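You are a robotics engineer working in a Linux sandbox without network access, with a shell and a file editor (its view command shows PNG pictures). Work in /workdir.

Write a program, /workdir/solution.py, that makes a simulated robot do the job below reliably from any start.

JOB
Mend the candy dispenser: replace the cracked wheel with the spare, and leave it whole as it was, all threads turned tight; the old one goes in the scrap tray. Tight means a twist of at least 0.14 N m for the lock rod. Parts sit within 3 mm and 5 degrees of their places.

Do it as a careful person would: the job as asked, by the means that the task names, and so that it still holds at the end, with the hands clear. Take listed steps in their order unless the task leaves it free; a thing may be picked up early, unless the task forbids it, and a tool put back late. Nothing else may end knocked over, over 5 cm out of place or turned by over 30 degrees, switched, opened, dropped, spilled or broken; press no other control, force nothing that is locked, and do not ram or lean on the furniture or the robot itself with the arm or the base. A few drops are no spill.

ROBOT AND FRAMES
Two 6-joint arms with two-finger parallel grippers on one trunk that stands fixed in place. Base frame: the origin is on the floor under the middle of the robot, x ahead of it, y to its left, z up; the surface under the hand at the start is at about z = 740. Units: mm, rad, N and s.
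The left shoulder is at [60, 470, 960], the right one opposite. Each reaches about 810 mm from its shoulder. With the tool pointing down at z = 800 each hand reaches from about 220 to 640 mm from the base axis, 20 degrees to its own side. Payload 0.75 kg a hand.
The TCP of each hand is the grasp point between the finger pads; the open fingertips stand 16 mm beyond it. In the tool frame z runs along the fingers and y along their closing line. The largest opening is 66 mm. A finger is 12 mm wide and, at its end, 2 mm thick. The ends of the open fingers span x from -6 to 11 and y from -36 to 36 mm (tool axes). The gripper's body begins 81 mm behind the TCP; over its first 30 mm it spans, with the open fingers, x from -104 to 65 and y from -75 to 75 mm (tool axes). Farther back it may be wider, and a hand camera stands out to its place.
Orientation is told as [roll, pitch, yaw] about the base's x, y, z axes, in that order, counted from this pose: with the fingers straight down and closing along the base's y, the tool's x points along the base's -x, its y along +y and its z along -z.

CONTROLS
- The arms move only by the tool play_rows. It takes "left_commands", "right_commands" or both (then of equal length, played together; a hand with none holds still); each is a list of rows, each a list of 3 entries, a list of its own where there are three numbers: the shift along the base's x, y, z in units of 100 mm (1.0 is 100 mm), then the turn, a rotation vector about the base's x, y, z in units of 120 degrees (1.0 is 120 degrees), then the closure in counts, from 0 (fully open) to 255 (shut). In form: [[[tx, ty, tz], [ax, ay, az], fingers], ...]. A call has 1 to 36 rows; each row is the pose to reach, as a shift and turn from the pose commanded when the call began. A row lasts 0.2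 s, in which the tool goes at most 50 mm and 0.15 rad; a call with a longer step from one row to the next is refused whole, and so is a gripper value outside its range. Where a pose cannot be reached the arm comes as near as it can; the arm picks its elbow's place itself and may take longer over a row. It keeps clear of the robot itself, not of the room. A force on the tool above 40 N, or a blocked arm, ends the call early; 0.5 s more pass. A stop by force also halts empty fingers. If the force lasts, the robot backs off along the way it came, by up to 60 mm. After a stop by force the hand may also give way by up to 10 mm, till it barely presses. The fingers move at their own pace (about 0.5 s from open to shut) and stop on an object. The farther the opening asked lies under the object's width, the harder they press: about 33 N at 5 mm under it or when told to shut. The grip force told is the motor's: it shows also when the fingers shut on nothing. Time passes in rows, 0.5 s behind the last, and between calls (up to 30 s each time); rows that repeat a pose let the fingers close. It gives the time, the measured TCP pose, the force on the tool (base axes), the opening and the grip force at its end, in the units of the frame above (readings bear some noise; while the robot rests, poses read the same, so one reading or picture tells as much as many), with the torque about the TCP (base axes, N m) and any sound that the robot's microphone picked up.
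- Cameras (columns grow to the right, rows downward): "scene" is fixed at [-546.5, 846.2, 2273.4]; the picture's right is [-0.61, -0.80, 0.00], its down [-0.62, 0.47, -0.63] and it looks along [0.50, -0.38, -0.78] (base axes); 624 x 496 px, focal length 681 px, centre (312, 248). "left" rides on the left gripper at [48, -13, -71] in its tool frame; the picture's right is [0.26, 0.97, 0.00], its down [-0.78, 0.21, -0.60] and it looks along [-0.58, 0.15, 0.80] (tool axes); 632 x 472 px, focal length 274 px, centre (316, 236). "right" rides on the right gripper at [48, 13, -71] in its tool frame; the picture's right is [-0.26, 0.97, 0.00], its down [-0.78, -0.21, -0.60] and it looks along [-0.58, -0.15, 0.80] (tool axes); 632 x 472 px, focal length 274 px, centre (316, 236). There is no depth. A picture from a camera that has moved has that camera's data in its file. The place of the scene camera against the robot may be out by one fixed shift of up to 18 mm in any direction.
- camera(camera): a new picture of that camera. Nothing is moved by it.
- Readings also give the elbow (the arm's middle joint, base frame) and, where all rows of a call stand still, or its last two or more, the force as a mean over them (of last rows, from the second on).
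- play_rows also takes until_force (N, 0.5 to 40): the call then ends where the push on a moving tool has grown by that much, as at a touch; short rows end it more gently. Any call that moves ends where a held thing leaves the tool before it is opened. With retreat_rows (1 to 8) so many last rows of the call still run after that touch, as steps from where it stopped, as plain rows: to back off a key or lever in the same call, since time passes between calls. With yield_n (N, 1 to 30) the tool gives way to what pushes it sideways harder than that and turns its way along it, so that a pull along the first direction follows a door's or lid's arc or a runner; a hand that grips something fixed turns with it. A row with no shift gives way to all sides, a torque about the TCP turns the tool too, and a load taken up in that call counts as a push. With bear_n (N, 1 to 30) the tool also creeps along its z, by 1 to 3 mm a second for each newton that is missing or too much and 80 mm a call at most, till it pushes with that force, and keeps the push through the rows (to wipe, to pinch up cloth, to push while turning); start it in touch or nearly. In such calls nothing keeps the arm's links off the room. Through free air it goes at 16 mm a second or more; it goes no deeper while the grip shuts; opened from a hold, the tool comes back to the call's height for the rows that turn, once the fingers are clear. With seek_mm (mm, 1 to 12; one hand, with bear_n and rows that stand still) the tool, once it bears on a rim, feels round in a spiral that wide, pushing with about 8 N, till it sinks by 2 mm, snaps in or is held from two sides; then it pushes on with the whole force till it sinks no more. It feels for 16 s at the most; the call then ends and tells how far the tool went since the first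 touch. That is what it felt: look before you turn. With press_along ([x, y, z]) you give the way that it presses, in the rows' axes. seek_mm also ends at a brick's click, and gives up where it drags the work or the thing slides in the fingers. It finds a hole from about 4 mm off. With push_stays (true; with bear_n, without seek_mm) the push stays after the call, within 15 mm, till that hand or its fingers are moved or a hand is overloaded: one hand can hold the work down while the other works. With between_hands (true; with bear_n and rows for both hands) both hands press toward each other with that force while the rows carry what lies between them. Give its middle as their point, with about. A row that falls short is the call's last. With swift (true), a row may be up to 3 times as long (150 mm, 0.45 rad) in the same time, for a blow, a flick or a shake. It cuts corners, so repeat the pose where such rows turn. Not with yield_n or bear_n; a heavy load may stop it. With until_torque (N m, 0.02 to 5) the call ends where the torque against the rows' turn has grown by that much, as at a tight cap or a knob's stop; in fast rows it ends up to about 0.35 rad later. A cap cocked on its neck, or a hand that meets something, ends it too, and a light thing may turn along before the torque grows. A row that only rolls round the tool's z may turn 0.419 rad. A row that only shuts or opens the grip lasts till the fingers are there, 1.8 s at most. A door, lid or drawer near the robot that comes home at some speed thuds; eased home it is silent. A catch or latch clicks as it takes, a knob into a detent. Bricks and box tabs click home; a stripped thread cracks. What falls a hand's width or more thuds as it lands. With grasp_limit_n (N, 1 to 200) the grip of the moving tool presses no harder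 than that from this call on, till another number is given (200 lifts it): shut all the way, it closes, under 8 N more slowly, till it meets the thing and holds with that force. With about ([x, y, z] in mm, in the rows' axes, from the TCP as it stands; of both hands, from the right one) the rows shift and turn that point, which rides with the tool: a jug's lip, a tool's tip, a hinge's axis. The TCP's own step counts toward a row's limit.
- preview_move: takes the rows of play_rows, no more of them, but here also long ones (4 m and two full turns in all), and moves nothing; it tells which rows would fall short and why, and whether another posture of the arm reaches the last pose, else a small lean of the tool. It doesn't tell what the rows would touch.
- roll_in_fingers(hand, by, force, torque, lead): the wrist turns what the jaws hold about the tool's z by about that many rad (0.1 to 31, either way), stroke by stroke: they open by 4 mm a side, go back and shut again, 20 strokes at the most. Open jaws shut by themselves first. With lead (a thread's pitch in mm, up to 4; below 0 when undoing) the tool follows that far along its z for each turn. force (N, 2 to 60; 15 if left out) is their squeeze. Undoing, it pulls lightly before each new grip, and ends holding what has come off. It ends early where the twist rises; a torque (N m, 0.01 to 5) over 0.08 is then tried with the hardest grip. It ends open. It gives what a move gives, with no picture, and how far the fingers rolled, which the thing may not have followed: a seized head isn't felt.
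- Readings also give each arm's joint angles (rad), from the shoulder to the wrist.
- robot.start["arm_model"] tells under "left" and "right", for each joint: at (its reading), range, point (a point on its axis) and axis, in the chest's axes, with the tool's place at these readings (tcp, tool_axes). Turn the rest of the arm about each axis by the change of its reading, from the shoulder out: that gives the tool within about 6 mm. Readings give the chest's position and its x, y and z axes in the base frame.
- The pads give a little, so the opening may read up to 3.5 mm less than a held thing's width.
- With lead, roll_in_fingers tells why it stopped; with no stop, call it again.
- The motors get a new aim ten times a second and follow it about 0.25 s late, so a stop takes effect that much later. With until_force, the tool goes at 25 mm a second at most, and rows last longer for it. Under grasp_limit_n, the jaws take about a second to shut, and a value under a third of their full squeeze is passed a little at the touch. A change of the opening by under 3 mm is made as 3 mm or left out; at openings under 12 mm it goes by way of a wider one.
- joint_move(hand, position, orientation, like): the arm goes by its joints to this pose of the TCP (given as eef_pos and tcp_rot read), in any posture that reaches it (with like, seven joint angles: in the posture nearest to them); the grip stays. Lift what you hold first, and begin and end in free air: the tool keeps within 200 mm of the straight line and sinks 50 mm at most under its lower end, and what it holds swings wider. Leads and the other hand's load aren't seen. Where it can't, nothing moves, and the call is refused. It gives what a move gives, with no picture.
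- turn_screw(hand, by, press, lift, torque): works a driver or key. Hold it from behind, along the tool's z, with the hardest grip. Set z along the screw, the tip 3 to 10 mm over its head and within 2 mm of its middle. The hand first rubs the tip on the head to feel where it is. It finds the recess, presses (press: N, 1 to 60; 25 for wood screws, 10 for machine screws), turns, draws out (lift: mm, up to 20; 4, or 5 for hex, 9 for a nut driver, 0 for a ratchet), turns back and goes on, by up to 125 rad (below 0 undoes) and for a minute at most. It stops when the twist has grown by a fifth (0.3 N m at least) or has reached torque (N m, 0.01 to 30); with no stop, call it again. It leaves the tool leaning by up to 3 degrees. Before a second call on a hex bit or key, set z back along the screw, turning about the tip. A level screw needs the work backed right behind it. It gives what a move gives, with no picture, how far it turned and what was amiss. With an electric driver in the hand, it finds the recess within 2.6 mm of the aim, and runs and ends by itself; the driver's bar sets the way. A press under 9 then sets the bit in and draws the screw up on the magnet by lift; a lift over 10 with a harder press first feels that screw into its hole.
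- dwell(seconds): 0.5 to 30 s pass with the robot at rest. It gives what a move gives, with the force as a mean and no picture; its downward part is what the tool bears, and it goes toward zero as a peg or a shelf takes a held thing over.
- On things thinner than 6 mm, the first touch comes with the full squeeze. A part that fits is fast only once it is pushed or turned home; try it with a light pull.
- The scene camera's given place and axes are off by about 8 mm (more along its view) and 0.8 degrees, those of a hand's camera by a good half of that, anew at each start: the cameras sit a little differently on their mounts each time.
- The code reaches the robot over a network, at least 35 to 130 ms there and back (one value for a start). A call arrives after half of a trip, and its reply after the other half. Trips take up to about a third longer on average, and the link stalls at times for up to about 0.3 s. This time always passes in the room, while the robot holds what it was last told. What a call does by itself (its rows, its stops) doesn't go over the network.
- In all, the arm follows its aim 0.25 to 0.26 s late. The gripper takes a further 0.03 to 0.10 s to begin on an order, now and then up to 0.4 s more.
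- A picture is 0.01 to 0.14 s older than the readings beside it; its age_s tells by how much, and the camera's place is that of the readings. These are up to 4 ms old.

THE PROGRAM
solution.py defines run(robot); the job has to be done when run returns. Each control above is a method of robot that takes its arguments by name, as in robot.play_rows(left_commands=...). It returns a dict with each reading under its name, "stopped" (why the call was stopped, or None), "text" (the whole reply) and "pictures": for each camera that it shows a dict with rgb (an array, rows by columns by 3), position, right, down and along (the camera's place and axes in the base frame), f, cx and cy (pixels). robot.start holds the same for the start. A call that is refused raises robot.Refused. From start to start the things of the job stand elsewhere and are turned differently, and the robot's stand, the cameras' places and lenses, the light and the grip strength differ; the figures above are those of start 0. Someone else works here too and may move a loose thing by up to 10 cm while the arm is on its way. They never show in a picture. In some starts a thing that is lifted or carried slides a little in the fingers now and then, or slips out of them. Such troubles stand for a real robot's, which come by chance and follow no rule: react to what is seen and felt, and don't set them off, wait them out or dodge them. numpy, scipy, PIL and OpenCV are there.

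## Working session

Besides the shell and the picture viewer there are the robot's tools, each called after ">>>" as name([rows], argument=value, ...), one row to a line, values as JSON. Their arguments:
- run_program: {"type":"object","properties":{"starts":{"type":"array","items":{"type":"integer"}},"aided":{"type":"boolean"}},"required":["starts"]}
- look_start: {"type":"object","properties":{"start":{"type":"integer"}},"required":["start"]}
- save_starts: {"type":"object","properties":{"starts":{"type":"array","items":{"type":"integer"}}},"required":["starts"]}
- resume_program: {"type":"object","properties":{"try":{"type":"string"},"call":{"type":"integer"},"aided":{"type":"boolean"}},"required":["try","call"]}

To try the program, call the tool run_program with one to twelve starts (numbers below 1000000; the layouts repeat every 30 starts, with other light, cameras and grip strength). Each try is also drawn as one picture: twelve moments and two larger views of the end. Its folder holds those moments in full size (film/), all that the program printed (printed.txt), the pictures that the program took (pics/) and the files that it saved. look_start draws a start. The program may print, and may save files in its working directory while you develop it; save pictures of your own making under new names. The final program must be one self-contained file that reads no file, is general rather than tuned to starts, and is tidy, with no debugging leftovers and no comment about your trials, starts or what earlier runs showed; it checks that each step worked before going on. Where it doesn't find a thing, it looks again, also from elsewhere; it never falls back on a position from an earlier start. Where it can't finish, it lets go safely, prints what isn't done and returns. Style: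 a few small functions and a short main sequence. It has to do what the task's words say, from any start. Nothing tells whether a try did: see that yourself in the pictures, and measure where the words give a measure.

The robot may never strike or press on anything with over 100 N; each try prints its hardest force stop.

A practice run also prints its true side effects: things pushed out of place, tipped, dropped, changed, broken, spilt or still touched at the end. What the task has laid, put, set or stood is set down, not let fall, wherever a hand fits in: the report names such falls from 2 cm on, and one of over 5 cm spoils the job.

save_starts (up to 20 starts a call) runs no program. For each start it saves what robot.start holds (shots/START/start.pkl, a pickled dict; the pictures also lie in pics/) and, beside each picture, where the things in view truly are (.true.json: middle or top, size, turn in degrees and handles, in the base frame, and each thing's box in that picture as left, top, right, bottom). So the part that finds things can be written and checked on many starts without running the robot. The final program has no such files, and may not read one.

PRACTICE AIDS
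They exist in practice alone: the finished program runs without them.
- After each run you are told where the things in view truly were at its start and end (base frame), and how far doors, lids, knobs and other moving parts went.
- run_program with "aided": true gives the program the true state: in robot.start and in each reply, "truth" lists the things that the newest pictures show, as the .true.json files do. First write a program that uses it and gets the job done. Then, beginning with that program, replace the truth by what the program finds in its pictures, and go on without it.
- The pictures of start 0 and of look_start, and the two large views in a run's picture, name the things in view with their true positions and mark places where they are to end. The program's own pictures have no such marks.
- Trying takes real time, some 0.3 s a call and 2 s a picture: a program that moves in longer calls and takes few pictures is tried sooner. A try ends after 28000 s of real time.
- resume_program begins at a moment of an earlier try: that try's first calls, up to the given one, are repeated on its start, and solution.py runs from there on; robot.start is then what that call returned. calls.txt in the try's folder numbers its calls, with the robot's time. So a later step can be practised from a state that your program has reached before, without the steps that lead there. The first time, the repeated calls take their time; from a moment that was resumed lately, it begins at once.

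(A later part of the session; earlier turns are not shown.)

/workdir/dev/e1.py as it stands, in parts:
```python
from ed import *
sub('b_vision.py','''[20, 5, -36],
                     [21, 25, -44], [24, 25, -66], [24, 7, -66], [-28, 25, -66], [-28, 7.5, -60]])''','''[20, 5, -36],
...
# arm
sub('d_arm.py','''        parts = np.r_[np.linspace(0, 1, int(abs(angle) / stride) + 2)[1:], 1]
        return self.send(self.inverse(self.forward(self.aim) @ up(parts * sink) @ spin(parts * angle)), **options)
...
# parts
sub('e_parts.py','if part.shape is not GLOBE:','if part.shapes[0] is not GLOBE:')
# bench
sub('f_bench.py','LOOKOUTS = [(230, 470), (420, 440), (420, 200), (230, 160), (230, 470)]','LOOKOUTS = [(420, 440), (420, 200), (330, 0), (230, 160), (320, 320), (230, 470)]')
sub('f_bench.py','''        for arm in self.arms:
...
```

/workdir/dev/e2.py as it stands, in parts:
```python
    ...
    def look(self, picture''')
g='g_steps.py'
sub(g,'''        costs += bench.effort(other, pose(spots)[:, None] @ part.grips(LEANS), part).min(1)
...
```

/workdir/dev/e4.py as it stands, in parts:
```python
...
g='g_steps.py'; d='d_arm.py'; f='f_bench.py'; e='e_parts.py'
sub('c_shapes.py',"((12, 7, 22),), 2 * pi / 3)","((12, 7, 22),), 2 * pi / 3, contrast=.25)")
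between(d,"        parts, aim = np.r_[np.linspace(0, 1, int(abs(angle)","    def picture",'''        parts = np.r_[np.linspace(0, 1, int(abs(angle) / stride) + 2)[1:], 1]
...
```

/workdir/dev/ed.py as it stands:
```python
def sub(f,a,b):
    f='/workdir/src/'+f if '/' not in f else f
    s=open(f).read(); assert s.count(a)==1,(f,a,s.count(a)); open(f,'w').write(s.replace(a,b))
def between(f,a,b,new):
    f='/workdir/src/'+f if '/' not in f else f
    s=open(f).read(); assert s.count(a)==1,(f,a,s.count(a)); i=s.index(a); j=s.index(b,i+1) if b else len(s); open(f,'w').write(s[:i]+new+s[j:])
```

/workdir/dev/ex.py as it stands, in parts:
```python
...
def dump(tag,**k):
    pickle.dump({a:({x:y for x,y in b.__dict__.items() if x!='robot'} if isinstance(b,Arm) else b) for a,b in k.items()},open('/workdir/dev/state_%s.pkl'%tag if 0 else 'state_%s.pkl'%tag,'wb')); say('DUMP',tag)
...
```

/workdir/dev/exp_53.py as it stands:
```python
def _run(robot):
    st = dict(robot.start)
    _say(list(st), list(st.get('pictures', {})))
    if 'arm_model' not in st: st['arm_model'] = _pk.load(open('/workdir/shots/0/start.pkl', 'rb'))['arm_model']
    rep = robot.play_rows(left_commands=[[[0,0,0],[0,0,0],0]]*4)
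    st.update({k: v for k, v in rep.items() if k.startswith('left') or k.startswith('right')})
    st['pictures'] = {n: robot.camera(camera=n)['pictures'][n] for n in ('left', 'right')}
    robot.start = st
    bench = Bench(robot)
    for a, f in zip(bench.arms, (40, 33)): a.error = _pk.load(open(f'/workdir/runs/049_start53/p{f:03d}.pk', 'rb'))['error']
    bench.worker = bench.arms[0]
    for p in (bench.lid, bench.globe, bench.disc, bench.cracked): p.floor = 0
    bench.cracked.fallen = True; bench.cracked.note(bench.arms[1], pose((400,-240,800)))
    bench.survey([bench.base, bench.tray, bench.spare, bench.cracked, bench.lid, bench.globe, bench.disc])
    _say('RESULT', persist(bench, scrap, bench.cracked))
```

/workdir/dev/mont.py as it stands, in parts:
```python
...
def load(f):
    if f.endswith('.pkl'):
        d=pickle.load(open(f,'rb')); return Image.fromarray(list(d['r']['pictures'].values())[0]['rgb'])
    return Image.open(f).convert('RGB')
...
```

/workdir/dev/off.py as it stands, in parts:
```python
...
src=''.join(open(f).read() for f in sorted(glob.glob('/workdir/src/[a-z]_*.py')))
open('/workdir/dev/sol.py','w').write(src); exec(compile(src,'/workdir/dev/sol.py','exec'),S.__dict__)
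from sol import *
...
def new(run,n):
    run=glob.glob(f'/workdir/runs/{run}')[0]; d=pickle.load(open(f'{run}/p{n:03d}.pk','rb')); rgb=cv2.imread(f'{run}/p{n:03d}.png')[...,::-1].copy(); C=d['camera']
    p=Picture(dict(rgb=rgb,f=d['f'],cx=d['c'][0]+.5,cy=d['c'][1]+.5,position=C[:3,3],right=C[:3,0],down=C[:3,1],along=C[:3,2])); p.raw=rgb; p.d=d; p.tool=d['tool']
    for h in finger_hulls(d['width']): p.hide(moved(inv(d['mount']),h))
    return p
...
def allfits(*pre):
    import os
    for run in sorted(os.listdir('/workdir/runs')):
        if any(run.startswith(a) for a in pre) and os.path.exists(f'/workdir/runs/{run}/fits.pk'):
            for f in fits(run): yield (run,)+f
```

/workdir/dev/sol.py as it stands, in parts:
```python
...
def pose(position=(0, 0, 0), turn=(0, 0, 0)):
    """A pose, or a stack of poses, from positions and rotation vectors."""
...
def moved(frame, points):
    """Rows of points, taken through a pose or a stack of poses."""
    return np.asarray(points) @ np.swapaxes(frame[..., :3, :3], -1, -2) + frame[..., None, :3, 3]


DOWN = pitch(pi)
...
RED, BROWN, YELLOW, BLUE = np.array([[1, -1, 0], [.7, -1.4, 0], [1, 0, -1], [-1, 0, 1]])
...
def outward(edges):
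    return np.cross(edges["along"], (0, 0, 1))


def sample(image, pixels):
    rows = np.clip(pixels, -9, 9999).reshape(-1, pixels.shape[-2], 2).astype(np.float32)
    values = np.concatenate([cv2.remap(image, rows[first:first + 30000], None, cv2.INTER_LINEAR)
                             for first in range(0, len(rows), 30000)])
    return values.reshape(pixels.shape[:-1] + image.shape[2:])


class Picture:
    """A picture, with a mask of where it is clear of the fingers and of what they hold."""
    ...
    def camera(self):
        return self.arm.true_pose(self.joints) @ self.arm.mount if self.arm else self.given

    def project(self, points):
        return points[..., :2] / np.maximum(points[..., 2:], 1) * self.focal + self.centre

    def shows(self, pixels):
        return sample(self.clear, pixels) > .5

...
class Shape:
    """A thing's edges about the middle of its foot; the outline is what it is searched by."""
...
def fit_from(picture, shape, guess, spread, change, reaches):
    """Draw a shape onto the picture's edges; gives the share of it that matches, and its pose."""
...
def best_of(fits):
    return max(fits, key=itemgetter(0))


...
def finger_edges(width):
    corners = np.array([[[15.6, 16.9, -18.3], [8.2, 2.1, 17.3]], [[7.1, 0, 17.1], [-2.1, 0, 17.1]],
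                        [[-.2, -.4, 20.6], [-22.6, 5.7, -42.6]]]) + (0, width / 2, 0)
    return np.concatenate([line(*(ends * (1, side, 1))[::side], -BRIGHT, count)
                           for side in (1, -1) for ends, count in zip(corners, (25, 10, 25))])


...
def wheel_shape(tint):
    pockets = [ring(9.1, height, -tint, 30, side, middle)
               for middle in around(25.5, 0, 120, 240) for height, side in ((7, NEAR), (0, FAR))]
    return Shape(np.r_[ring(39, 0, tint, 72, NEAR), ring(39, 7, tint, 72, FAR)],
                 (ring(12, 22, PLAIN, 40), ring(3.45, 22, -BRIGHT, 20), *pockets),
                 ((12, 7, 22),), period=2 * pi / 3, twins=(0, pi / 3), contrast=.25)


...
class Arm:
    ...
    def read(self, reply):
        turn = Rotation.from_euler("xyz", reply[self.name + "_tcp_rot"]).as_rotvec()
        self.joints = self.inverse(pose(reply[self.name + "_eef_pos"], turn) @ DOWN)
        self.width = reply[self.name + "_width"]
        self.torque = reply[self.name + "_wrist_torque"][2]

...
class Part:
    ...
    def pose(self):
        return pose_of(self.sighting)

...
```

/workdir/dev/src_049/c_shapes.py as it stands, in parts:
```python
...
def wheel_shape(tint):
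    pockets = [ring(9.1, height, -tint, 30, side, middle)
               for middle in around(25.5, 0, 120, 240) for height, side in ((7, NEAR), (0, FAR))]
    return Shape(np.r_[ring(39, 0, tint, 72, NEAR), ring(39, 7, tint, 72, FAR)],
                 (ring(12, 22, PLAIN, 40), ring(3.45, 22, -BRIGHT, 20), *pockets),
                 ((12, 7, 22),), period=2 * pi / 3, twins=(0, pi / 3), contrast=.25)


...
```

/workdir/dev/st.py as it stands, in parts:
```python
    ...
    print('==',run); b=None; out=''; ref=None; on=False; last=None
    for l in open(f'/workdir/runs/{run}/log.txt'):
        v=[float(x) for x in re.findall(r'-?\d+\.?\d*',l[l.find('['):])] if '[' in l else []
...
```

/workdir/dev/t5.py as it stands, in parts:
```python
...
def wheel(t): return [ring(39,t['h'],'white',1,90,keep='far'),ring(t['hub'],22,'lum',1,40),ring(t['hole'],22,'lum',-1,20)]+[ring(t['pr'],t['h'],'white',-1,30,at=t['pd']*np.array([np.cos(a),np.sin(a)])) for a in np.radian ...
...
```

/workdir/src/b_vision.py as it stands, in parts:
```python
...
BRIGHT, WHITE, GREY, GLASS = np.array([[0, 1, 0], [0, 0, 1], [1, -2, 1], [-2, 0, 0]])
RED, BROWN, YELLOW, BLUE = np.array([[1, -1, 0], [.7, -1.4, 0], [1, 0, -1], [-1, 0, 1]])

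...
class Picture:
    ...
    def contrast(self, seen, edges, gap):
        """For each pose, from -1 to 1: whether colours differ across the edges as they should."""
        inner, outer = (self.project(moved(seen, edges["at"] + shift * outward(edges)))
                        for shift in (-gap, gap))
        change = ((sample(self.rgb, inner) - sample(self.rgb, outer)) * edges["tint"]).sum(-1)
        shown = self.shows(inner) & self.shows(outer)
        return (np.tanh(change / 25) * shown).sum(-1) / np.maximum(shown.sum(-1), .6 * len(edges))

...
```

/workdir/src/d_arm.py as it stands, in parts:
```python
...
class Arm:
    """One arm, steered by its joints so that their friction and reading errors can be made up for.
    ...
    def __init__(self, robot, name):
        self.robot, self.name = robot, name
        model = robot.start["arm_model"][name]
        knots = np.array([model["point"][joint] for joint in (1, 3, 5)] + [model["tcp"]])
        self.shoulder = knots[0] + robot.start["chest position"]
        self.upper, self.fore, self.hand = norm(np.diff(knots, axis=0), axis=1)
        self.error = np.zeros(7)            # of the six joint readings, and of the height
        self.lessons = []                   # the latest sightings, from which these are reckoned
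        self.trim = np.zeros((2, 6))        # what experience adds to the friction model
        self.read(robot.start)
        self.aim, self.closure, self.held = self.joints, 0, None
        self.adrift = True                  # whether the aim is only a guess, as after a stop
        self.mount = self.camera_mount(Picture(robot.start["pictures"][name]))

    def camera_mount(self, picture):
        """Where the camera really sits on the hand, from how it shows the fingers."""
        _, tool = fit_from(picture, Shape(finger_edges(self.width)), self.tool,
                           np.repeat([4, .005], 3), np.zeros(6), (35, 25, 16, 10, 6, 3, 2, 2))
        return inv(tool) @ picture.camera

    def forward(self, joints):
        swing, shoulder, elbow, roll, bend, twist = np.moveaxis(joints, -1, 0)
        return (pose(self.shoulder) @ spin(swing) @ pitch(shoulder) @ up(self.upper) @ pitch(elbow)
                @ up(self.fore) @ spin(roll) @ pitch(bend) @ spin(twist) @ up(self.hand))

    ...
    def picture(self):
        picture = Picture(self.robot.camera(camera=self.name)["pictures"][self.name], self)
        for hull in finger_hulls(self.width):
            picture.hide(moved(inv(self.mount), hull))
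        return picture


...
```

View /workdir/m.png

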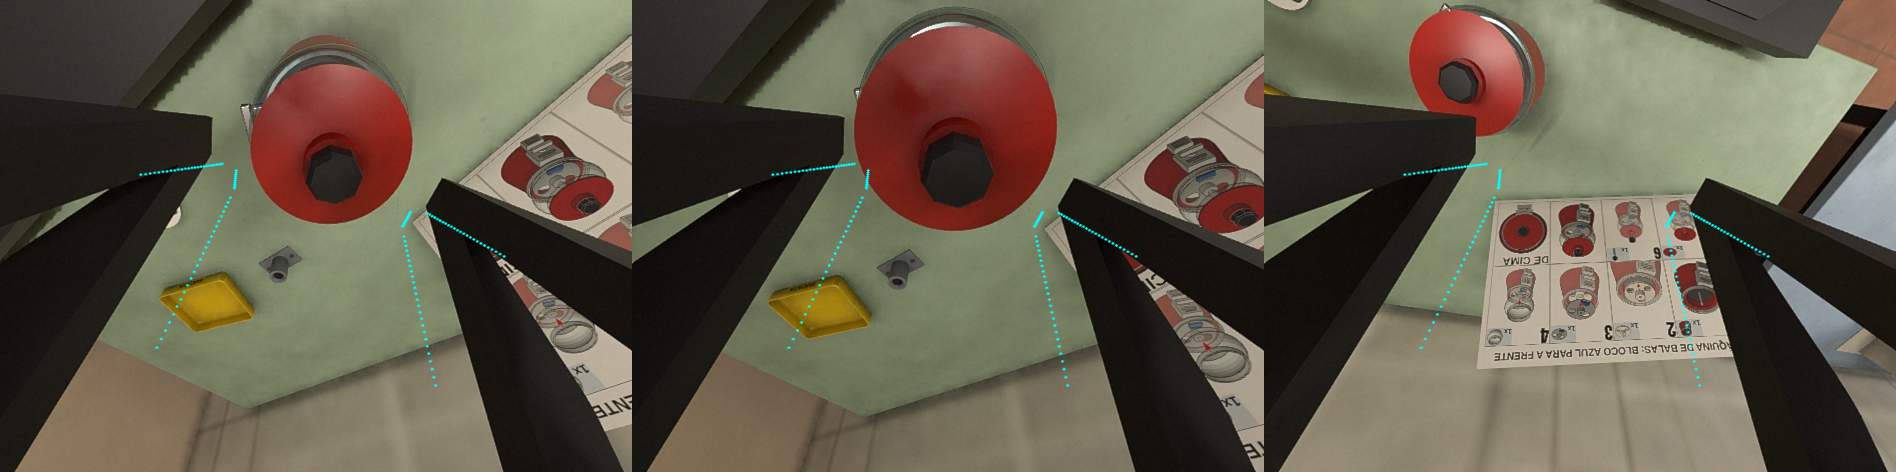

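>>> save_starts(starts=[1000,1001,1002,1003,1004,1005,1006,1007,1008,1009,1010,1011,1012,1013,1014,1015,1016,1017,1018,1019])

```text
shots/1000: start.pkl, pics/000_scene.true.json, pics/000_right.true.json, pics/000_left.true.json
shots/1001: start.pkl, pics/000_scene.true.json, pics/000_right.true.json, pics/000_left.true.json
shots/1002: start.pkl, pics/000_scene.true.json, pics/000_right.true.json, pics/000_left.true.json
shots/1003: start.pkl, pics/000_scene.true.json, pics/000_right.true.json, pics/000_left.true.json
shots/1004: start.pkl, pics/000_scene.true.json, pics/000_right.true.json, pics/000_left.true.json
shots/1005: start.pkl, pics/000_scene.true.json, pics/000_right.true.json, pics/000_left.true.json
shots/1006: start.pkl, pics/000_scene.true.json, pics/000_right.true.json, pics/000_left.true.json
shots/1007: start.pkl, pics/000_scene.true.json, pics/000_right.true.json, pics/000_left.true.json
shots/1008: start.pkl, pics/000_scene.true.json, pics/000_right.true.json, pics/000_left.true.json
shots/1009: start.pkl, pics/000_scene.true.json, pics/000_right.true.json, pics/000_left.true.json
shots/1010: start.pkl, pics/000_scene.true.json, pics/000_right.true.json, pics/000_left.true.json
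shots/1011: start.pkl, pics/000_scene.true.json, pics/000_right.true.json, pics/000_left.true.json
shots/1012: start.pkl, pics/000_scene.true.json, pics/000_right.true.json, pics/000_left.true.json
shots/1013: start.pkl, pics/000_scene.true.json, pics/000_right.true.json, pics/000_left.true.json
shots/1014: start.pkl, pics/000_scene.true.json, pics/000_right.true.json, pics/000_left.true.json
shots/1015: start.pkl, pics/000_scene.true.json, pics/000_right.true.json, pics/000_left.true.json
shots/1016: start.pkl, pics/000_scene.true.json, pics/000_right.true.json, pics/000_left.true.json
shots/1017: start.pkl, pics/000_scene.true.json, pics/000_right.true.json, pics/000_left.true.json
shots/1018: start.pkl, pics/000_scene.true.json, pics/000_right.true.json, pics/000_left.true.json
shots/1019: start.pkl, pics/000_scene.true.json, pics/000_right.true.json, pics/000_left.true.json
```

```bash
cd /workdir; grep -n "TROUBLE" runs/052_start62/log.txt | head -3; awk '/set_down  right/{f=1} f' runs/052_start62/log.txt | head -60 | cut -c1-170
```

```text
372:232  475.4    TROUBLE the cracked wheel is not to be seen
427:265  544.1     TROUBLE the cracked wheel is not to be seen
192  399.4   set_down  right [ 466.  -324.1  744. ][0. 0.]y69.4 
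193  404.4    go 18 [ 465.7 -323.4  830.9][15.  7.]y24.7 miss [0.6 0.3 1.1] F14
194  404.4    PIC 29 right [ 465.7 -323.4  830.9][15.  7.]y24.7 err [ 0.1 -0.3  1.9 -2.5  0. ] 1.5
194  404.4     fit WHEEL_BROWN (0.87 [ 467.3 -322.7  804.8][ 0.2 -0. ]y70.0) d [ 0.7  1.1 -0.3] c0.67
195  408.1    go 11 [ 463.6 -325.   779.6][14.8  6.9]y24.5 miss [-0.7 -0.2 -0.4] F5
196  410.3    go 5 [ 467.3 -324.9  770.5][15.1  7. ]y24.6 miss [ 3.  -0.1  4.4] F18
197  411.7    jaws 41.3 40.9 [ 467.8 -324.5  770.3][15.2  7.2]y24.6 F2
198  413.9    go 5 [ 459.4 -328.7  801.8][15.1  7.2]y24.3 miss [ 0.  -0.2  0.9] F15
198  413.9   locate  right scrap tray 
199  417.5    go 10 [ 441.5 -332.8  871.2][-0.3 -0.1]y19.9 miss [-0.9 -0.2 -1.8] F15
200  418.9    jaws 66.0 66.0 [ 441.6 -333.2  871.1][-0.3  0. ]y19.9 F1
201  419.7    jump right [ 441.6 -333.2  871. ][-0.2  0. ]y19.9 miss [-0.7 -0.6 -2. ] 
202  419.7    PIC 30 right [ 441.6 -333.2  871. ][-0.2  0. ]y19.9 err [ 0.1 -0.3  1.9 -2.5  0. ] 1.5
202  419.7     fit TRAY (1.00 [ 466.2 -324.2  739.6][0.1 0.1]y-125.3) d [-4.7 -0.1 -0.4] c1.00
202  419.7     fit TRAY (0.66 [ 452.  -326.3  740.1][-0.1  0.2]y-35.3) d [-19.   -2.2   0.1] c0.85
202  419.7     fit TRAY (1.00 [ 466.2 -324.2  739.6][0.1 0.1]y-125.3) d [-4.8 -0.1 -0.4] c1.00
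202  419.7   locate  right cracked wheel 
203  419.7    PIC 31 right [ 441.8 -333.1  871.1][-0.2  0.1]y19.9 err [ 0.1 -0.3  1.9 -2.5 -0. ] 1.5
204  423.5    go 7 [ 435.3 -315.2  894.5][-0.4  0. ]y20.1 miss [ 0.1 -1.  -1.6] F8
205  423.5    PIC 32 right [ 435.3 -315.2  894.5][-0.4  0. ]y20.1 err [ 0.1 -0.3  1.9 -2.5 -0. ] 1.5
205  423.5     fit WHEEL_BROWN (0.62 [ 471.8 -331.2  744.9][0.1 0.1]y111.2) d [-7.3  7.9  0.9] c0.23
205  423.5     fit WHEEL_BROWN (0.88 [ 471.8 -331.1  745.3][-0.3  0.1]y70.0) d [-7.4  7.9  1.3] c0.24
205  423.5    survey  (cracked wheel) 
206  429.3     go 17 [ 429.6 -400.8 1069.5][0.2 0.1]y-0.0 miss [-0.4 -0.8 -0.5] F17
207  429.3     PIC 33 right [ 429.6 -400.8 1069.5][0.2 0.1]y-0.0 err [ 0.1 -0.3  1.9 -2.5 -0. ] 1.5
208  433.7     go 11 [ 430.2 -159.9 1070.5][-0.1 -0. ]y0.0 miss [0.2 0.1 0.5] F25
209  433.7     PIC 34 right [ 430.2 -159.9 1070.5][-0.1 -0. ]y0.0 err [ 0.1 -0.3  1.9 -2.5 -0. ] 1.5
210  437.0     go 8 [ 307.   -17.9 1069.4][-0.1  0.1]y0.1 miss [-0.8  0.8 -0.6] F27
211  437.0     PIC 35 right [ 307.   -17.9 1069.4][-0.1  0.1]y0.1 err [ 0.1 -0.3  1.9 -2.5 -0. ] 1.5
212  440.8     go 8 [ 238.8 -120.3 1069.3][0.  0.1]y0.0 miss [-1.2 -0.3 -0.7] F19
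213  440.8     PIC 36 right [ 238.8 -120.3 1069.3][0.  0.1]y0.0 err [ 0.1 -0.3  1.9 -2.5 -0. ] 1.5
213  440.8      fit WHEEL_BROWN (0.46 [532.5 -97.9 744.9][ 1.2 -0.1]y57.3) d [2.5 2.1 0.9] c0.55
213  440.8      fit WHEEL_BROWN (0.45 [532.8 -98.9 745. ][0.7 0.2]y56.7) d [2.8 1.1 1. ] c0.54
213  440.8      fit WHEEL_BROWN (0.50 [383.3  74.1 746.1][0.7 0.6]y67.8) d [3.3 4.1 2.1] c0.42
213  440.8      fit WHEEL_BROWN (0.49 [383.4  73.7 747.2][0.  0.1]y67.1) d [3.4 3.7 3.2] c0.42
214  444.6     go 10 [ 330.3 -280.2 1070.5][-0.1 -0.2]y-0.0 miss [ 0.3 -0.2  0.5] F16
215  444.6     PIC 37 right [ 330.3 -280.2 1070.5][-0.1 -0.2]y-0.0 err [ 0.1 -0.3  1.9 -2.5 -0. ] 1.5
216  448.4     go 9 [ 241.4 -429.8 1070. ][ 0.1 -0. ]y-0.0 miss [ 1.4  0.2 -0. ] F11
217  448.4     PIC 38 right [ 241.4 -429.8 1070. ][ 0.1 -0. ]y-0.0 err [ 0.1 -0.3  1.9 -2.5 -0. ] 1.5
217  448.4      fit WHEEL_BROWN (0.48 [ 506.2 -328.3  746.2][-1.   0.5]y73.3) d [1.2 1.7 2.2] c0.32
217  448.4      fit WHEEL_BROWN (0.54 [ 418.5 -341.3  745.5][0.6 0.1]y111.8) d [3.5 3.7 1.5] c0.35
218  451.4     go 6 [ 230.5 -470.7 1071.3][0.5 0. ]y-0.1 miss [ 0.5 -0.7  1.3] F10
219  454.0     go 7 [ 427.1  398.9 1068.6][-0.3 -0.1]y-0.1 miss [-2.9 -1.1 -1.4] F13
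220  455.4     jaws 66.0 66.0 [ 426.8  398.9 1068.7][-0.4 -0.1]y-0.1 F8
221  456.3     jump left [ 428.1  400.  1070.2][ 0.  -0.1]y-0.1 miss [-1.9 -0.   0.2] 
222  456.3     PIC 39 left [ 428.1  400.  1070.2][ 0.  -0.1]y-0.1 err [-0.  -0.  -0.2  1.3  1.3] 1.4
223  460.4     go 11 [ 430.6  160.8 1069.5][-0.   0.2]y-0.0 miss [ 0.6  0.8 -0.5] F21
224  460.4     PIC 40 left [ 430.6  160.8 1069.5][-0.   0.2]y-0.0 err [-0.  -0.  -0.2  1.3  1.3] 1.4
224  460.4      fit WHEEL_BROWN (0.50 [691.9 189.3 739.3][ 0.8 -1.2]y104.2) d [-3.1 -0.7 -4.7] c0.63
224  460.4      fit WHEEL_BROWN (0.45 [690.9 189.4 739.7][-0.2 -1.4]y-172.9) d [-4.1 -0.6 -4.3] c0.62
224  460.4      fit WHEEL_BROWN (0.46 [727.1 441.3 751.5][-1.2  0.2]y112.4) d [2.1 6.3 7.5] c0.47
225  463.9     go 8 [ 306.6   19.8 1070.5][-0.   0.2]y-0.1 miss [-1.1  1.   0.5] F12
226  463.9     PIC 41 left [ 306.6   19.8 1070.5][-0.   0.2]y-0.1 err [-0.  -0.  -0.2  1.3  1.3] 1.4
227  467.7     go 8 [ 239.3  119.6 1071.4][ 0.2 -0.4]y-0.0 miss [-0.7 -0.4  1.4] F15
228  467.7     PIC 42 left [ 239.3  119.6 1071.4][ 0.2 -0.4]y-0.0 err [-0.  -0.  -0.2  1.3  1.3] 1.4
228  467.7      fit WHEEL_BROWN (0.46 [633.1 193.3 747.7][-2.4 -0.7]y41.8) d [ 3.1 -1.7  3.7] c0.63
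228  467.7      fit WHEEL_BROWN (0.47 [632.  195.7 744.6][ 1.9 -0.6]y76.7) d [2.  0.7 0.6] c0.52
228  467.7      fit WHEEL_BROWN (0.51 [386.8  43.6 745. ][1.  0.8]y31.0) d [1.8 3.6 1. ] c0.42
228  467.7      fit WHEEL_BROWN (0.48 [385.8  46.7 745.2][0.8 0.4]y72.3) d [0.8 6.7 1.2] c0.34
229  471.7     go 10 [ 329.9  280.9 1070.8][-0.2 -0.1]y0.1 miss [-0.1  0.9  0.8] F13
```

```bash
cd /workdir; cat > dev/t30.py <<'EOF'
from off import *
import re,os
ims=[]
for run in sorted(os.listdir('/workdir/runs')):
    if run[:3] in('052','049','044'):
        L=open(f'/workdir/runs/{run}/log.txt').read()
        m=re.search(r'set_down  right.*?locate  right scrap tray.*?locate  right cracked wheel.*?PIC (\d+)(.*?)\n[^\n]*(put_back|PIC)',L,re.S)
        if not m: continue
        p=new(run,int(m[1])); im=cv2.resize(p.raw[20:290,130:490],(240,180)); f=re.findall(r'\((0\.\d+).*c(\S+)',m[2])
        cv2.putText(im,run[9:]+' '+' '.join(max(f) if f else ''),(2,14),0,.5,(0,255,255),1); ims.append(im)
while len(ims)%8: ims.append(0*ims[0])
cv2.imwrite('/workdir/m.png',np.vstack([np.hstack(ims[i:i+8]) for i in range(0,len(ims),8)])[...,::-1])
EOF
cd dev; python3 t30.py
```

```text
(no output)
```

View /workdir/m.png

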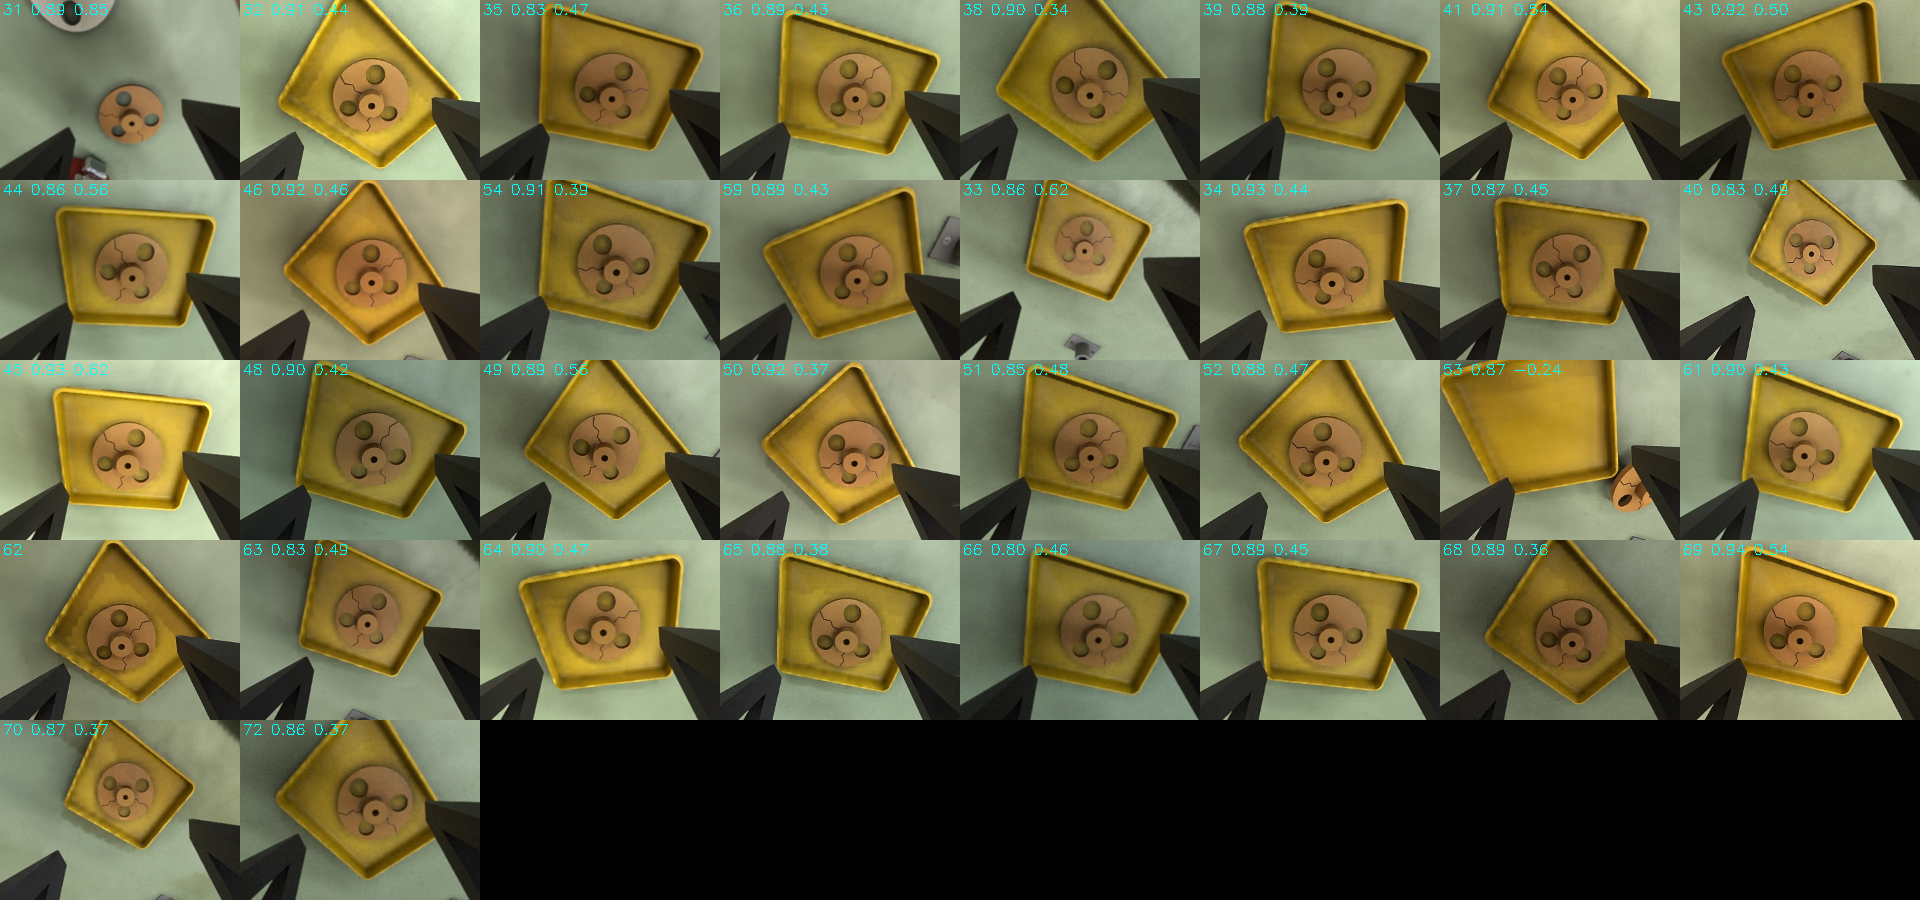

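```bash
cd /workdir; cat > dev/t31.py <<'EOF'
from off import *
import collections
G=collections.defaultdict(list); done=set()
sh=wheel_shape(BROWN); e=sh.outline
for run,n,name,g,T,share,a in allfits('039','041','044','049','052'):
    if name in('WHEEL_BROWN','WHEEL_WHITE') and share>.78 and (run,n,name) not in done:
        done.add((run,n,name)); p=new(run,n); W=p.camera@T
        if W[2,3]>752 or p.d['width']<50: continue
        i,o=(p.project(moved(T,e['at']+s*outward(e))) for s in(-4,4)); sw=p.shows(i)&p.shows(o)
        I,O=sample(p.rgb,i),sample(p.rgb,o); mi,mo=np.median(I[sw],0),np.median(O[sw],0)
        if sw.mean()<.6: continue
        k='white' if mi[2]/mi[0]>.7 else 'tray' if mo[2]/mo[0]<.6 else 'table'
        G[k].append((I-O)[sw])
pickle.dump(G,open('/tmp/G.pk','wb')); print({k:len(v) for k,v in G.items()})
for t in [(.7,-1.4,0),(1,-2,.3),(1,-2,.5),(1,-2.2,.8),(1,-2.2,.6),(1,-1.8,.3),(1,-1.8,.5),(1,-1.6,.2),(1,-2.4,.8),(1,-2.6,1)]:
    print(t,*[f'{k} {np.percentile([np.tanh(d@t/25).mean() for d in v],[0,5,50,95,100])}' for k,v in G.items()])
EOF
cd dev; python3 t31.py
```

```text
{'white': 351, 'table': 135, 'tray': 64}
(0.7, -1.4, 0) white [-0.96 -0.91 -0.8  -0.53 -0.3 ] table [-0.69  0.63  0.85  0.93  0.97] tray [0.2  0.25 0.45 0.56 0.62]
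(1, -2, 0.3) white [-0.94 -0.86 -0.73 -0.44 -0.13] table [-0.61  0.65  0.91  0.96  0.98] tray [0.52 0.54 0.71 0.8  0.84]
(1, -2, 0.5) white [-0.82 -0.68 -0.47 -0.22  0.22] table [-0.37  0.65  0.87  0.94  0.97] tray [0.61 0.67 0.78 0.84 0.89]
(1, -2.2, 0.8) white [-0.62 -0.45 -0.23  0.01  0.55] table [-0.22  0.61  0.81  0.91  0.94] tray [0.7  0.77 0.85 0.9  0.93]
(1, -2.2, 0.6) white [-0.87 -0.77 -0.6  -0.33  0.19] table [-0.52  0.63  0.86  0.94  0.96] tray [0.63 0.68 0.8  0.87 0.91]
(1, -1.8, 0.3) white [-0.86 -0.71 -0.5  -0.25  0.06] table [-0.35  0.66  0.9   0.96  0.98] tray [0.54 0.58 0.71 0.78 0.83]
(1, -1.8, 0.5) white [-0.53 -0.28 -0.07  0.12  0.46] table [0.03 0.65 0.86 0.93 0.96] tray [0.62 0.69 0.77 0.83 0.88]
(1, -1.6, 0.2) white [-0.79 -0.58 -0.35 -0.13  0.09] table [-0.15  0.67  0.9   0.96  0.98] tray [0.5  0.55 0.65 0.72 0.79]
(1, -2.4, 0.8) white [-0.84 -0.75 -0.58 -0.3   0.33] table [-0.54  0.6   0.83  0.92  0.95] tray [0.68 0.73 0.85 0.91 0.93]
(1, -2.6, 1) white [-0.83 -0.73 -0.56 -0.21  0.46] table [-0.55  0.56  0.78  0.89  0.92] tray [0.71 0.77 0.88 0.93 0.95]
```

```bash
cd /workdir; cat runs/052_start60/pics/000_left.json; cat > dev/t32.py <<'EOF'
from off import *
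import json,os,time
from multiprocessing import Pool
M0={}
st=pickle.load(open('/workdir/shots/0/start.pkl','rb'))
items=[]
for f in sorted(glob.glob('/workdir/shots/*/start.pkl')):
    for n in('left','right'): items.append((f,n))
def one(it):
    f,n=it; st=pickle.load(open(f,'rb')); p=Picture(st['pictures'][n])
    tool=pose(st[n+'_eef_pos'],Rotation.from_euler('xyz',st[n+'_tcp_rot']).as_rotvec())@DOWN
    sh=Shape(finger_edges(st[n+'_width'])); sp=np.repeat([4,.005],3)
    a=fit_from(p,sh,tool,sp,np.zeros(6),(35,25,16,10,6,3,2,2)); t=time.time()
    fs=[fit_from(p,sh,tool,sp,np.r_[s,0.,0,0],(25,16,10,6,3,2,2)) for s in product((-12,-4,4,12),repeat=3)]
    b=best_of(fs); good=[x for x in fs if norm((x[1]-b[1])[:3,3])<2]; bad=max([x[0] for x in fs if norm((x[1]-b[1])[:3,3])>=2]+[0])
    return f"{f.split('/')[-2]} {n} old {a[0]:.2f} new {b[0]:.2f} n {len(good)} bad {bad:.2f} shift {(inv(tool)@b[1])[:3,3]} diff {norm((a[1]-b[1])[:3,3]):.1f} given {(inv(tool)@p.given)[:3,3]} f {p.focal} t {time.time()-t:.1f}"
if __name__=='__main__':
    with Pool(4) as P:
        for r in P.imap(one,items): print(r)
EOF
cd dev; OMP_NUM_THREADS=1 python3 t32.py > /tmp/o.txt; sort -k6,6n /tmp/o.txt | head -8; echo; sort -k8,8n /tmp/o.txt | head -8; echo; sort -k10,10nr /tmp/o.txt | head -5; echo; grep -v "diff 0\.[0-3]" /tmp/o.txt
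```

```text
{"position": [232.9, 295.6, 1252.8], "right": [-0.2525, 0.9676, 0.0075], "down": [0.7808, 0.1991, 0.5922], "along": [0.5714, 0.1554, -0.8057], "f": 273.8, "cx": 316.0, "cy": 236.0, "age_s": 0.017}1014 left old 0.84 new 0.84 n 28 bad 0.70 shift [ 3.72 -1.17  2.21] diff 0.0 given [ 49.11 -13.86 -70.89] f 273.8 t 0.6
15 left old 0.87 new 0.87 n 16 bad 0.71 shift [-1.81  0.67  9.01] diff 0.0 given [ 49.28 -13.76 -71.04] f 273.8 t 0.6
1008 left old 0.88 new 0.89 n 31 bad 0.52 shift [-2.76 -2.75 -2.67] diff 0.0 given [ 49.3  -13.72 -70.91] f 273.8 t 0.7
1009 left old 0.89 new 0.89 n 30 bad 0.68 shift [-1.99  5.77  2.44] diff 0.0 given [ 49.13 -13.51 -71.24] f 273.8 t 0.5
1008 right old 0.92 new 0.92 n 22 bad 0.78 shift [-5.07 -2.92  7.1 ] diff 0.0 given [ 48.3   13.24 -70.87] f 273.8 t 0.7
29 left old 0.92 new 0.92 n 22 bad 0.61 shift [ 0.56 -6.83 -6.79] diff 0.0 given [ 49.01 -13.55 -71.03] f 273.8 t 0.6
1002 left old 0.92 new 0.93 n 24 bad 0.74 shift [ 5.05  0.53 -3.46] diff 0.0 given [ 49.04 -13.56 -71.09] f 273.8 t 0.7
1013 left old 0.93 new 0.93 n 29 bad 0.65 shift [-3.85 -0.19  1.95] diff 0.0 given [ 49.58 -13.59 -71.  ] f 273.8 t 0.6

1018 left old 0.77 new 0.95 n 6 bad 0.77 shift [ 5.83 -2.27 -6.82] diff 3.1 given [ 49.1  -13.76 -70.99] f 273.8 t 0.6
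1005 right old 0.55 new 0.98 n 10 bad 0.74 shift [ 9.78  4.31 -7.56] diff 7.9 given [ 48.28  12.81 -70.95] f 273.8 t 0.5
15 left old 0.87 new 0.87 n 16 bad 0.71 shift [-1.81  0.67  9.01] diff 0.0 given [ 49.28 -13.76 -71.04] f 273.8 t 0.6
7 left old 0.99 new 0.99 n 18 bad 0.75 shift [ 1.67 -4.58 -3.8 ] diff 0.0 given [ 49.18 -13.51 -70.98] f 273.8 t 0.6
0 left old 0.99 new 0.99 n 19 bad 0.79 shift [ 4.19  0.4  -5.77] diff 0.0 given [ 49.06 -13.74 -71.18] f 273.8 t 0.6
19 left old 0.95 new 0.96 n 19 bad 0.69 shift [ 7.27  0.42 -8.43] diff 0.0 given [ 49.17 -14.16 -71.04] f 273.8 t 0.7
15 right old 1.00 new 1.00 n 20 bad 0.71 shift [-8.32 -0.88  5.6 ] diff 0.0 given [ 48.11  13.05 -70.97] f 273.8 t 0.6
16 left old 0.97 new 0.97 n 20 bad 0.79 shift [ 6.19  0.13 -5.9 ] diff 0.0 given [ 49.16 -13.82 -71.21] f 273.8 t 0.6

22 left old 0.98 new 0.98 n 32 bad 0.91 shift [ 0.08 -1.49  6.09] diff 0.0 given [ 49.47 -13.74 -71.28] f 273.8 t 0.6
26 left old 0.98 new 0.98 n 31 bad 0.89 shift [0.8  1.98 5.2 ] diff 0.0 given [ 49.1  -13.75 -70.93] f 273.8 t 0.6
1010 left old 0.97 new 0.97 n 27 bad 0.88 shift [1.11 2.79 1.82] diff 0.0 given [ 49.3  -13.42 -71.21] f 273.8 t 0.6
4 left old 1.00 new 1.00 n 21 bad 0.88 shift [1.43 0.78 3.67] diff 0.0 given [ 48.96 -13.54 -71.22] f 273.8 t 0.6
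14 left old 1.00 new 1.00 n 31 bad 0.87 shift [ 3.41 -0.88 -0.64] diff 0.0 given [ 49.16 -14.04 -71.13] f 273.8 t 0.6

1005 right old 0.55 new 0.98 n 10 bad 0.74 shift [ 9.78  4.31 -7.56] diff 7.9 given [ 48.28  12.81 -70.95] f 273.8 t 0.5
1018 left old 0.77 new 0.95 n 6 bad 0.77 shift [ 5.83 -2.27 -6.82] diff 3.1 given [ 49.1  -13.76 -70.99] f 273.8 t 0.6
```

>>> save_starts(starts=[60])

```text
shots/60: start.pkl, pics/000_scene.true.json, pics/000_right.true.json, pics/000_left.true.json
```

```bash
cd /workdir; cat > /tmp/e.py <<'EOF'
import sys; sys.path.insert(0,'/workdir/dev')
from ed import *
B,C,D,E,F,G='b_vision.py','c_shapes.py','d_arm.py','e_parts.py','f_bench.py','g_steps.py'
between(D,'        self.mount = self.camera_mount(','    def forward(','''        self.match, self.mount = 0, None    # how surely the camera's pose on the hand is known
        self.find_mount(Picture(robot.start["pictures"][name]))

    def find_mount(self, picture):
        """Find where the camera really sits on the hand, from how it shows the open fingers."""
        fingers, spread = Shape(finger_edges(self.width)), np.repeat([4, .005], 3)
        match, tool = best_of(fit_from(picture, fingers, self.forward(self.joints), spread,
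                                       np.r_[shift, np.zeros(3)], (25, 16, 10, 6, 3, 2, 2))
                              for shift in product(range(-15, 16, 6), repeat=3))
        if match >= self.match:
            self.match, self.mount = match, inv(tool) @ picture.given

''')
sub(D,'''["pictures"][self.name], self)
''','''["pictures"][self.name], self)
        if self.match < .9 and not self.closure:
            self.find_mount(picture)
''')
sub(B,'[.7, -1.4, 0]','[1, -2.2, .6]')
sub(C,'twins=(0, pi / 3), contrast=.25','twins=(0, pi / 3), contrast=.3')
EOF
python3 /tmp/e.py; cat > dev/t33.py <<'EOF'
from off import *
import types,time
for s in(60,1005,1018,1014,15):
    r=types.SimpleNamespace(start=pickle.load(open(f'/workdir/shots/{s}/start.pkl','rb')))
    for n in('left','right'):
        t=time.time(); a=Arm(r,n); print(s,n,round(a.match,2),a.mount[:3,3],round(time.time()-t,1))
        if s==60 and n=='left':
            for k in range(6,14):
                p=new('052_start60',k); p.clear[4:-4,4:-4]=1; p.given=a.forward(a.joints)@inv(a.tool)@Picture(r.start['pictures'][n]).given; a.match=0; a.find_mount(p); print('  ',k,round(a.match,2),a.mount[:3,3])
import collections
G=collections.defaultdict(list)
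for run,n,name,g,T,share,a in allfits('044','049','052'):
    if name in('WHEEL_WHITE',) and share>.66:
        p=new(run,n); sh=wheel_shape(WHITE); W=p.camera@T; c=p.contrast(T,sh.outline,4)
        if c>.2 and W[2,3]<755: G[W[0,3]>560].append((round(c,2),round(share,2),run[9:],n))
for k in G: print(k,len(G[k]),[(float(a),float(b),c,d) for a,b,c,d in sorted(G[k])[::1 if not k else -1][:12]])
EOF
cd dev; python3 t33.py
```

```text
60 left 0.97 [ 32.17 -11.96 -57.97] 1.1
   6 0.92 [ 32.19 -11.99 -57.94]
   7 0.98 [ 32.17 -11.98 -58.02]
   8 0.98 [ 32.18 -11.99 -57.96]
   9 1.0 [ 32.17 -11.98 -57.97]
   10 0.98 [ 32.17 -11.97 -57.97]
   11 0.93 [ 32.17 -11.98 -57.98]
   12 0.98 [ 32.15 -11.99 -58.01]
   13 0.98 [ 32.16 -11.96 -57.98]
60 right 1.0 [ 54.02  12.48 -67.51] 1.0
1005 left 0.98 [ 45.4  -15.48 -63.44] 1.0
1005 right 0.98 [ 38.6    8.2  -63.37] 1.0
1018 left 0.95 [ 43.2  -11.81 -64.15] 1.0
1018 right 1.0 [ 46.94  11.34 -71.53] 1.0
1014 left 0.84 [ 45.53 -12.37 -73.07] 1.0
1014 right 0.98 [ 54.35  14.29 -73.75] 1.0
15 left 0.87 [ 51.42 -14.3  -79.86] 1.0
15 right 1.0 [ 56.62  14.09 -76.4 ] 1.0
False 616 [(0.47, 0.77, '59', 34), (0.47, 0.78, '59', 34), (0.47, 0.89, '69', 0), (0.48, 0.87, '52', 4), (0.48, 0.88, '52', 4), (0.56, 0.73, '33', 6), (0.56, 0.73, '33', 6), (0.57, 0.68, '62', 5), (0.59, 0.84, '62', 5), (0.59, 0.84, '62', 5), (0.61, 0.72, '44', 10), (0.61, 0.72, '44', 10)]
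True 2 [(0.36, 0.69, '60', 10), (0.36, 0.68, '60', 10)]
```

```bash
cd /workdir; awk '$1>=112 && $1<=150' runs/052_start72/log.txt | cut -c1-170 | grep -v "fit .*(0\.[45]"
```

```text
112  221.4    jaws 66.0 65.7 [400.2 348.7 996.8][ 0.4 -0.2]y-19.7 F8
113  222.3    jump left [400.2 348.7 996.8][ 0.4 -0.2]y-19.7 miss [ 0.8 -0.4  0.8] 
114  222.3    PIC 17 left [400.2 348.7 996.8][ 0.4 -0.2]y-19.7 err [ 0.  -0.2 -0.7  0.  -3.3] 0.9
114  222.3     fit DISC_BRIGHT (0.91 [422.8 340.4 834.2][ 0.4 -0.3]y-40.0) d [-0.1 -0.3  0.2] c0.99
114  222.3     fit DISC_BRIGHT (0.64 [422.8 340.5 834.3][ 0.2 -0.3]y-6.6) d [-0.1 -0.3  0.3] c0.99
114  222.3     fit SEATED_GLOBE (0.89 [422.7 340.6 834.2][ 0.1 -0.1]y0.0) d [-0.2  0.3  0.2] c0.33
114  222.3   plan  left globe <1350> <1350> 
114  222.3   plan -> ([ 3.  50.3 89.5][0. 0.]y0.0 [380. 580. 740.][0. 0.]y30.0)
114  222.3   pick  left globe [ 3.  50.3 89.5][0. 0.]y0.0 
115  225.8    go 9 [425.3 391.9 954.6][-0.2  0.2]y0.4 miss [-0.6  1.1  0.3] F6
116  225.8    PIC 18 left [425.3 391.9 954.6][-0.2  0.2]y0.4 err [ 0.  -0.2 -0.7 -0.  -3.3] 0.8
116  225.8     fit DISC_BRIGHT (0.98 [422.8 340.1 834.4][0.2 0.1]y-40.0) d [-0.1 -0.2  0.4] c0.95
116  225.8     fit DISC_BRIGHT (0.98 [422.8 340.1 834.4][0.2 0.1]y-40.0) d [-0.1 -0.2  0.4] c0.95
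116  225.8     fit SEATED_GLOBE (0.80 [422.9 340.6 834.4][-0.1  0. ]y0.0) d [0.  0.5 0.4] c0.23
116  225.8     fit SEATED_GLOBE (0.80 [422.9 340.6 834.4][-0.1  0. ]y0.0) d [0.  0.5 0.4] c0.23
117  227.4    jaws 23.2 23.5 [425.  391.9 954.4][-0.3  0.2]y0.4 F5
118  229.8    go 6 [425.2 391.3 925.2][-0.4  0.3]y0.4 miss [-0.5  0.4  1.3] F7
119  231.2    jaws 0 2.9 [425.3 390.8 925. ][-0.3  0.3]y0.3 F6
119  231.2   set_down  left [380. 580. 740.][0. 0.]y30.0 
120  233.3    STOPPED stopped in row 6 (left hand): the held thing left the tool; the commanded pose is now the measured one
120  233.3    TROUBLE stopped in row 6 (left hand): the held thing left the tool; the commanded pose is now the measured one
120  233.3  recover  stopped in row 6 (left hand): the held thing left the tool; the commanded pose is now the measured one 
121  234.9   jaws 23.2 23.1 [425.5 390.8 974.5][-0.1  0.3]y0.2 F4
122  237.1   go 5 [ 425.6  390.6 1001.5][-0.4  0.3]y0.3 miss [ 0.  -0.1 -3.5] F8
123  240.1   go 7 [399.9 348.4 993.5][-0. -0.]y-19.6 miss [ 0.6 -0.1 -2.5] F5
124  241.0   jump left [399.8 348.4 993.4][-0.1  0. ]y-19.6 miss [ 0.5 -0.1 -2.6] 
125  242.3   jaws 66.0 65.7 [400.  348.4 993.4][-0. -0.]y-19.6 F1
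126  243.2   jump left [400.  348.4 993.4][-0. -0.]y-19.6 miss [ 0.7 -0.1 -2.6] 
127  243.2   PIC 19 left [400.  348.4 993.4][-0. -0.]y-19.6 err [ 0.  -0.2 -0.7 -0.  -3.3] 0.8
127  243.2    fit DISC_BRIGHT (0.90 [422.8 340.4 833.8][ 0.5 -0.1]y-39.9) d [-0.   0.3 -0.2] c0.97
127  243.2    fit DISC_BRIGHT (0.90 [422.8 340.4 833.8][ 0.5 -0.1]y-39.9) d [-0.   0.3 -0.2] c0.97
127  243.2  set_aside  globe 
127  243.2   locate  left globe 
128  246.7    STOPPED stopped in row 13 (left hand): the force on the tool passed its limit at 42 N (the readings are from after the stop); the commanded pose is now the 
128  246.7    TROUBLE stopped in row 13 (left hand): the force on the tool passed its limit at 42 N (the readings are from after the stop); the commanded pose is now the 
128  246.7  recover  stopped in row 13 (left hand): the force on the tool passed its limit at 42 N (the readings are from after the stop); the commanded pose is now the m
129  248.1   jaws 66.0 63.0 [408.2 347.  926.8][ 3.5 -1. ]y-19.7 F4
130  250.3   go 5 [404.9 348.7 963.1][ 3.  -0.8]y-19.8 miss [-0.9  1.  -3.6] F10
130  250.3  set_aside  globe 
130  250.3   locate  left globe 
131  253.3    go 9 [408.3 347.7 916.5][ 2.1 -0.6]y-19.5 miss [ 7.9 -1.3 14.5] F31
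132  254.2    jump left [408.4 347.6 916.5][ 2.5 -0.7]y-19.5 miss [ 8.  -1.4 14.5] 
133  254.2    PIC 20 left [408.4 347.6 916.5][ 2.5 -0.7]y-19.5 err [ 0.  -0.2 -0.7 -0.1 -3.4] 0.8
134  259.6    go 7 [413.9 365.8 942.5][ 2.8 -0.8]y-19.4 miss [-0.1 -1.   0.9] F14
135  259.6    PIC 21 left [413.9 365.8 942.5][ 2.8 -0.8]y-19.4 err [ 0.  -0.2 -0.7 -0.1 -3.4] 0.8
135  259.6    survey  (globe) 
136  266.9     go 17 [ 232.4  469.  1071.3][ 0.4 -0. ]y-0.1 miss [ 2.4 -1.   1.3] F12
137  269.5     go 7 [ 431.7 -399.4 1069.5][-0.3  0.1]y-0.3 miss [ 1.7  0.6 -0.5] F15
138  269.5     PIC 22 right [ 431.7 -399.4 1069.5][-0.3  0.1]y-0.3 err [ 0.1 -0.2 -2.4 -0.9 -2.1] 0.8
139  275.1     go 11 [ 434.1 -160.9 1069.5][-0.1  0.1]y-0.3 miss [ 4.1 -0.9 -0.5] F24
140  275.1     PIC 23 right [ 434.1 -160.9 1069.5][-0.1  0.1]y-0.3 err [ 0.1 -0.2 -2.4 -0.9 -2.1] 0.8
141  280.4     go 8 [ 311.1  -18.4 1071.2][-0.1  0.4]y-0.5 miss [3.8 1.1 1.2] F24
142  280.4     PIC 24 right [ 311.1  -18.4 1071.2][-0.1  0.4]y-0.5 err [ 0.1 -0.2 -2.4 -0.9 -2.1] 0.8
143  285.1     go 8 [ 242.2 -118.8 1068.7][-0.1  0.5]y0.5 miss [ 2.2  1.2 -1.3] F18
144  285.1     PIC 25 right [ 242.2 -118.8 1068.7][-0.1  0.5]y0.5 err [ 0.1 -0.2 -2.4 -0.9 -2.1] 0.8
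145  290.8     go 13 [ 333.1 -279.7 1068.8][-0.3 -0. ]y0.2 miss [ 3.1  0.3 -1.2] F13
146  290.8     PIC 26 right [ 333.1 -279.7 1068.8][-0.3 -0. ]y0.2 err [ 0.1 -0.2 -2.4 -0.9 -2.1] 0.8
147  296.2     go 12 [ 244.5 -431.5 1070. ][0.  0.2]y-0.2 miss [ 4.5 -1.5  0. ] F10
148  296.2     PIC 27 right [ 244.5 -431.5 1070. ][0.  0.2]y-0.2 err [ 0.1 -0.2 -2.4 -0.9 -2.1] 0.8
149  300.5     go 5 [ 232.5 -469.3 1070.4][0.1 0.1]y-0.3 miss [2.5 0.7 0.4] F10
150  303.1     go 7 [ 428.6  398.8 1068.3][ 0.1 -0.2]y0.2 miss [-1.4 -1.2 -1.7] F15
```

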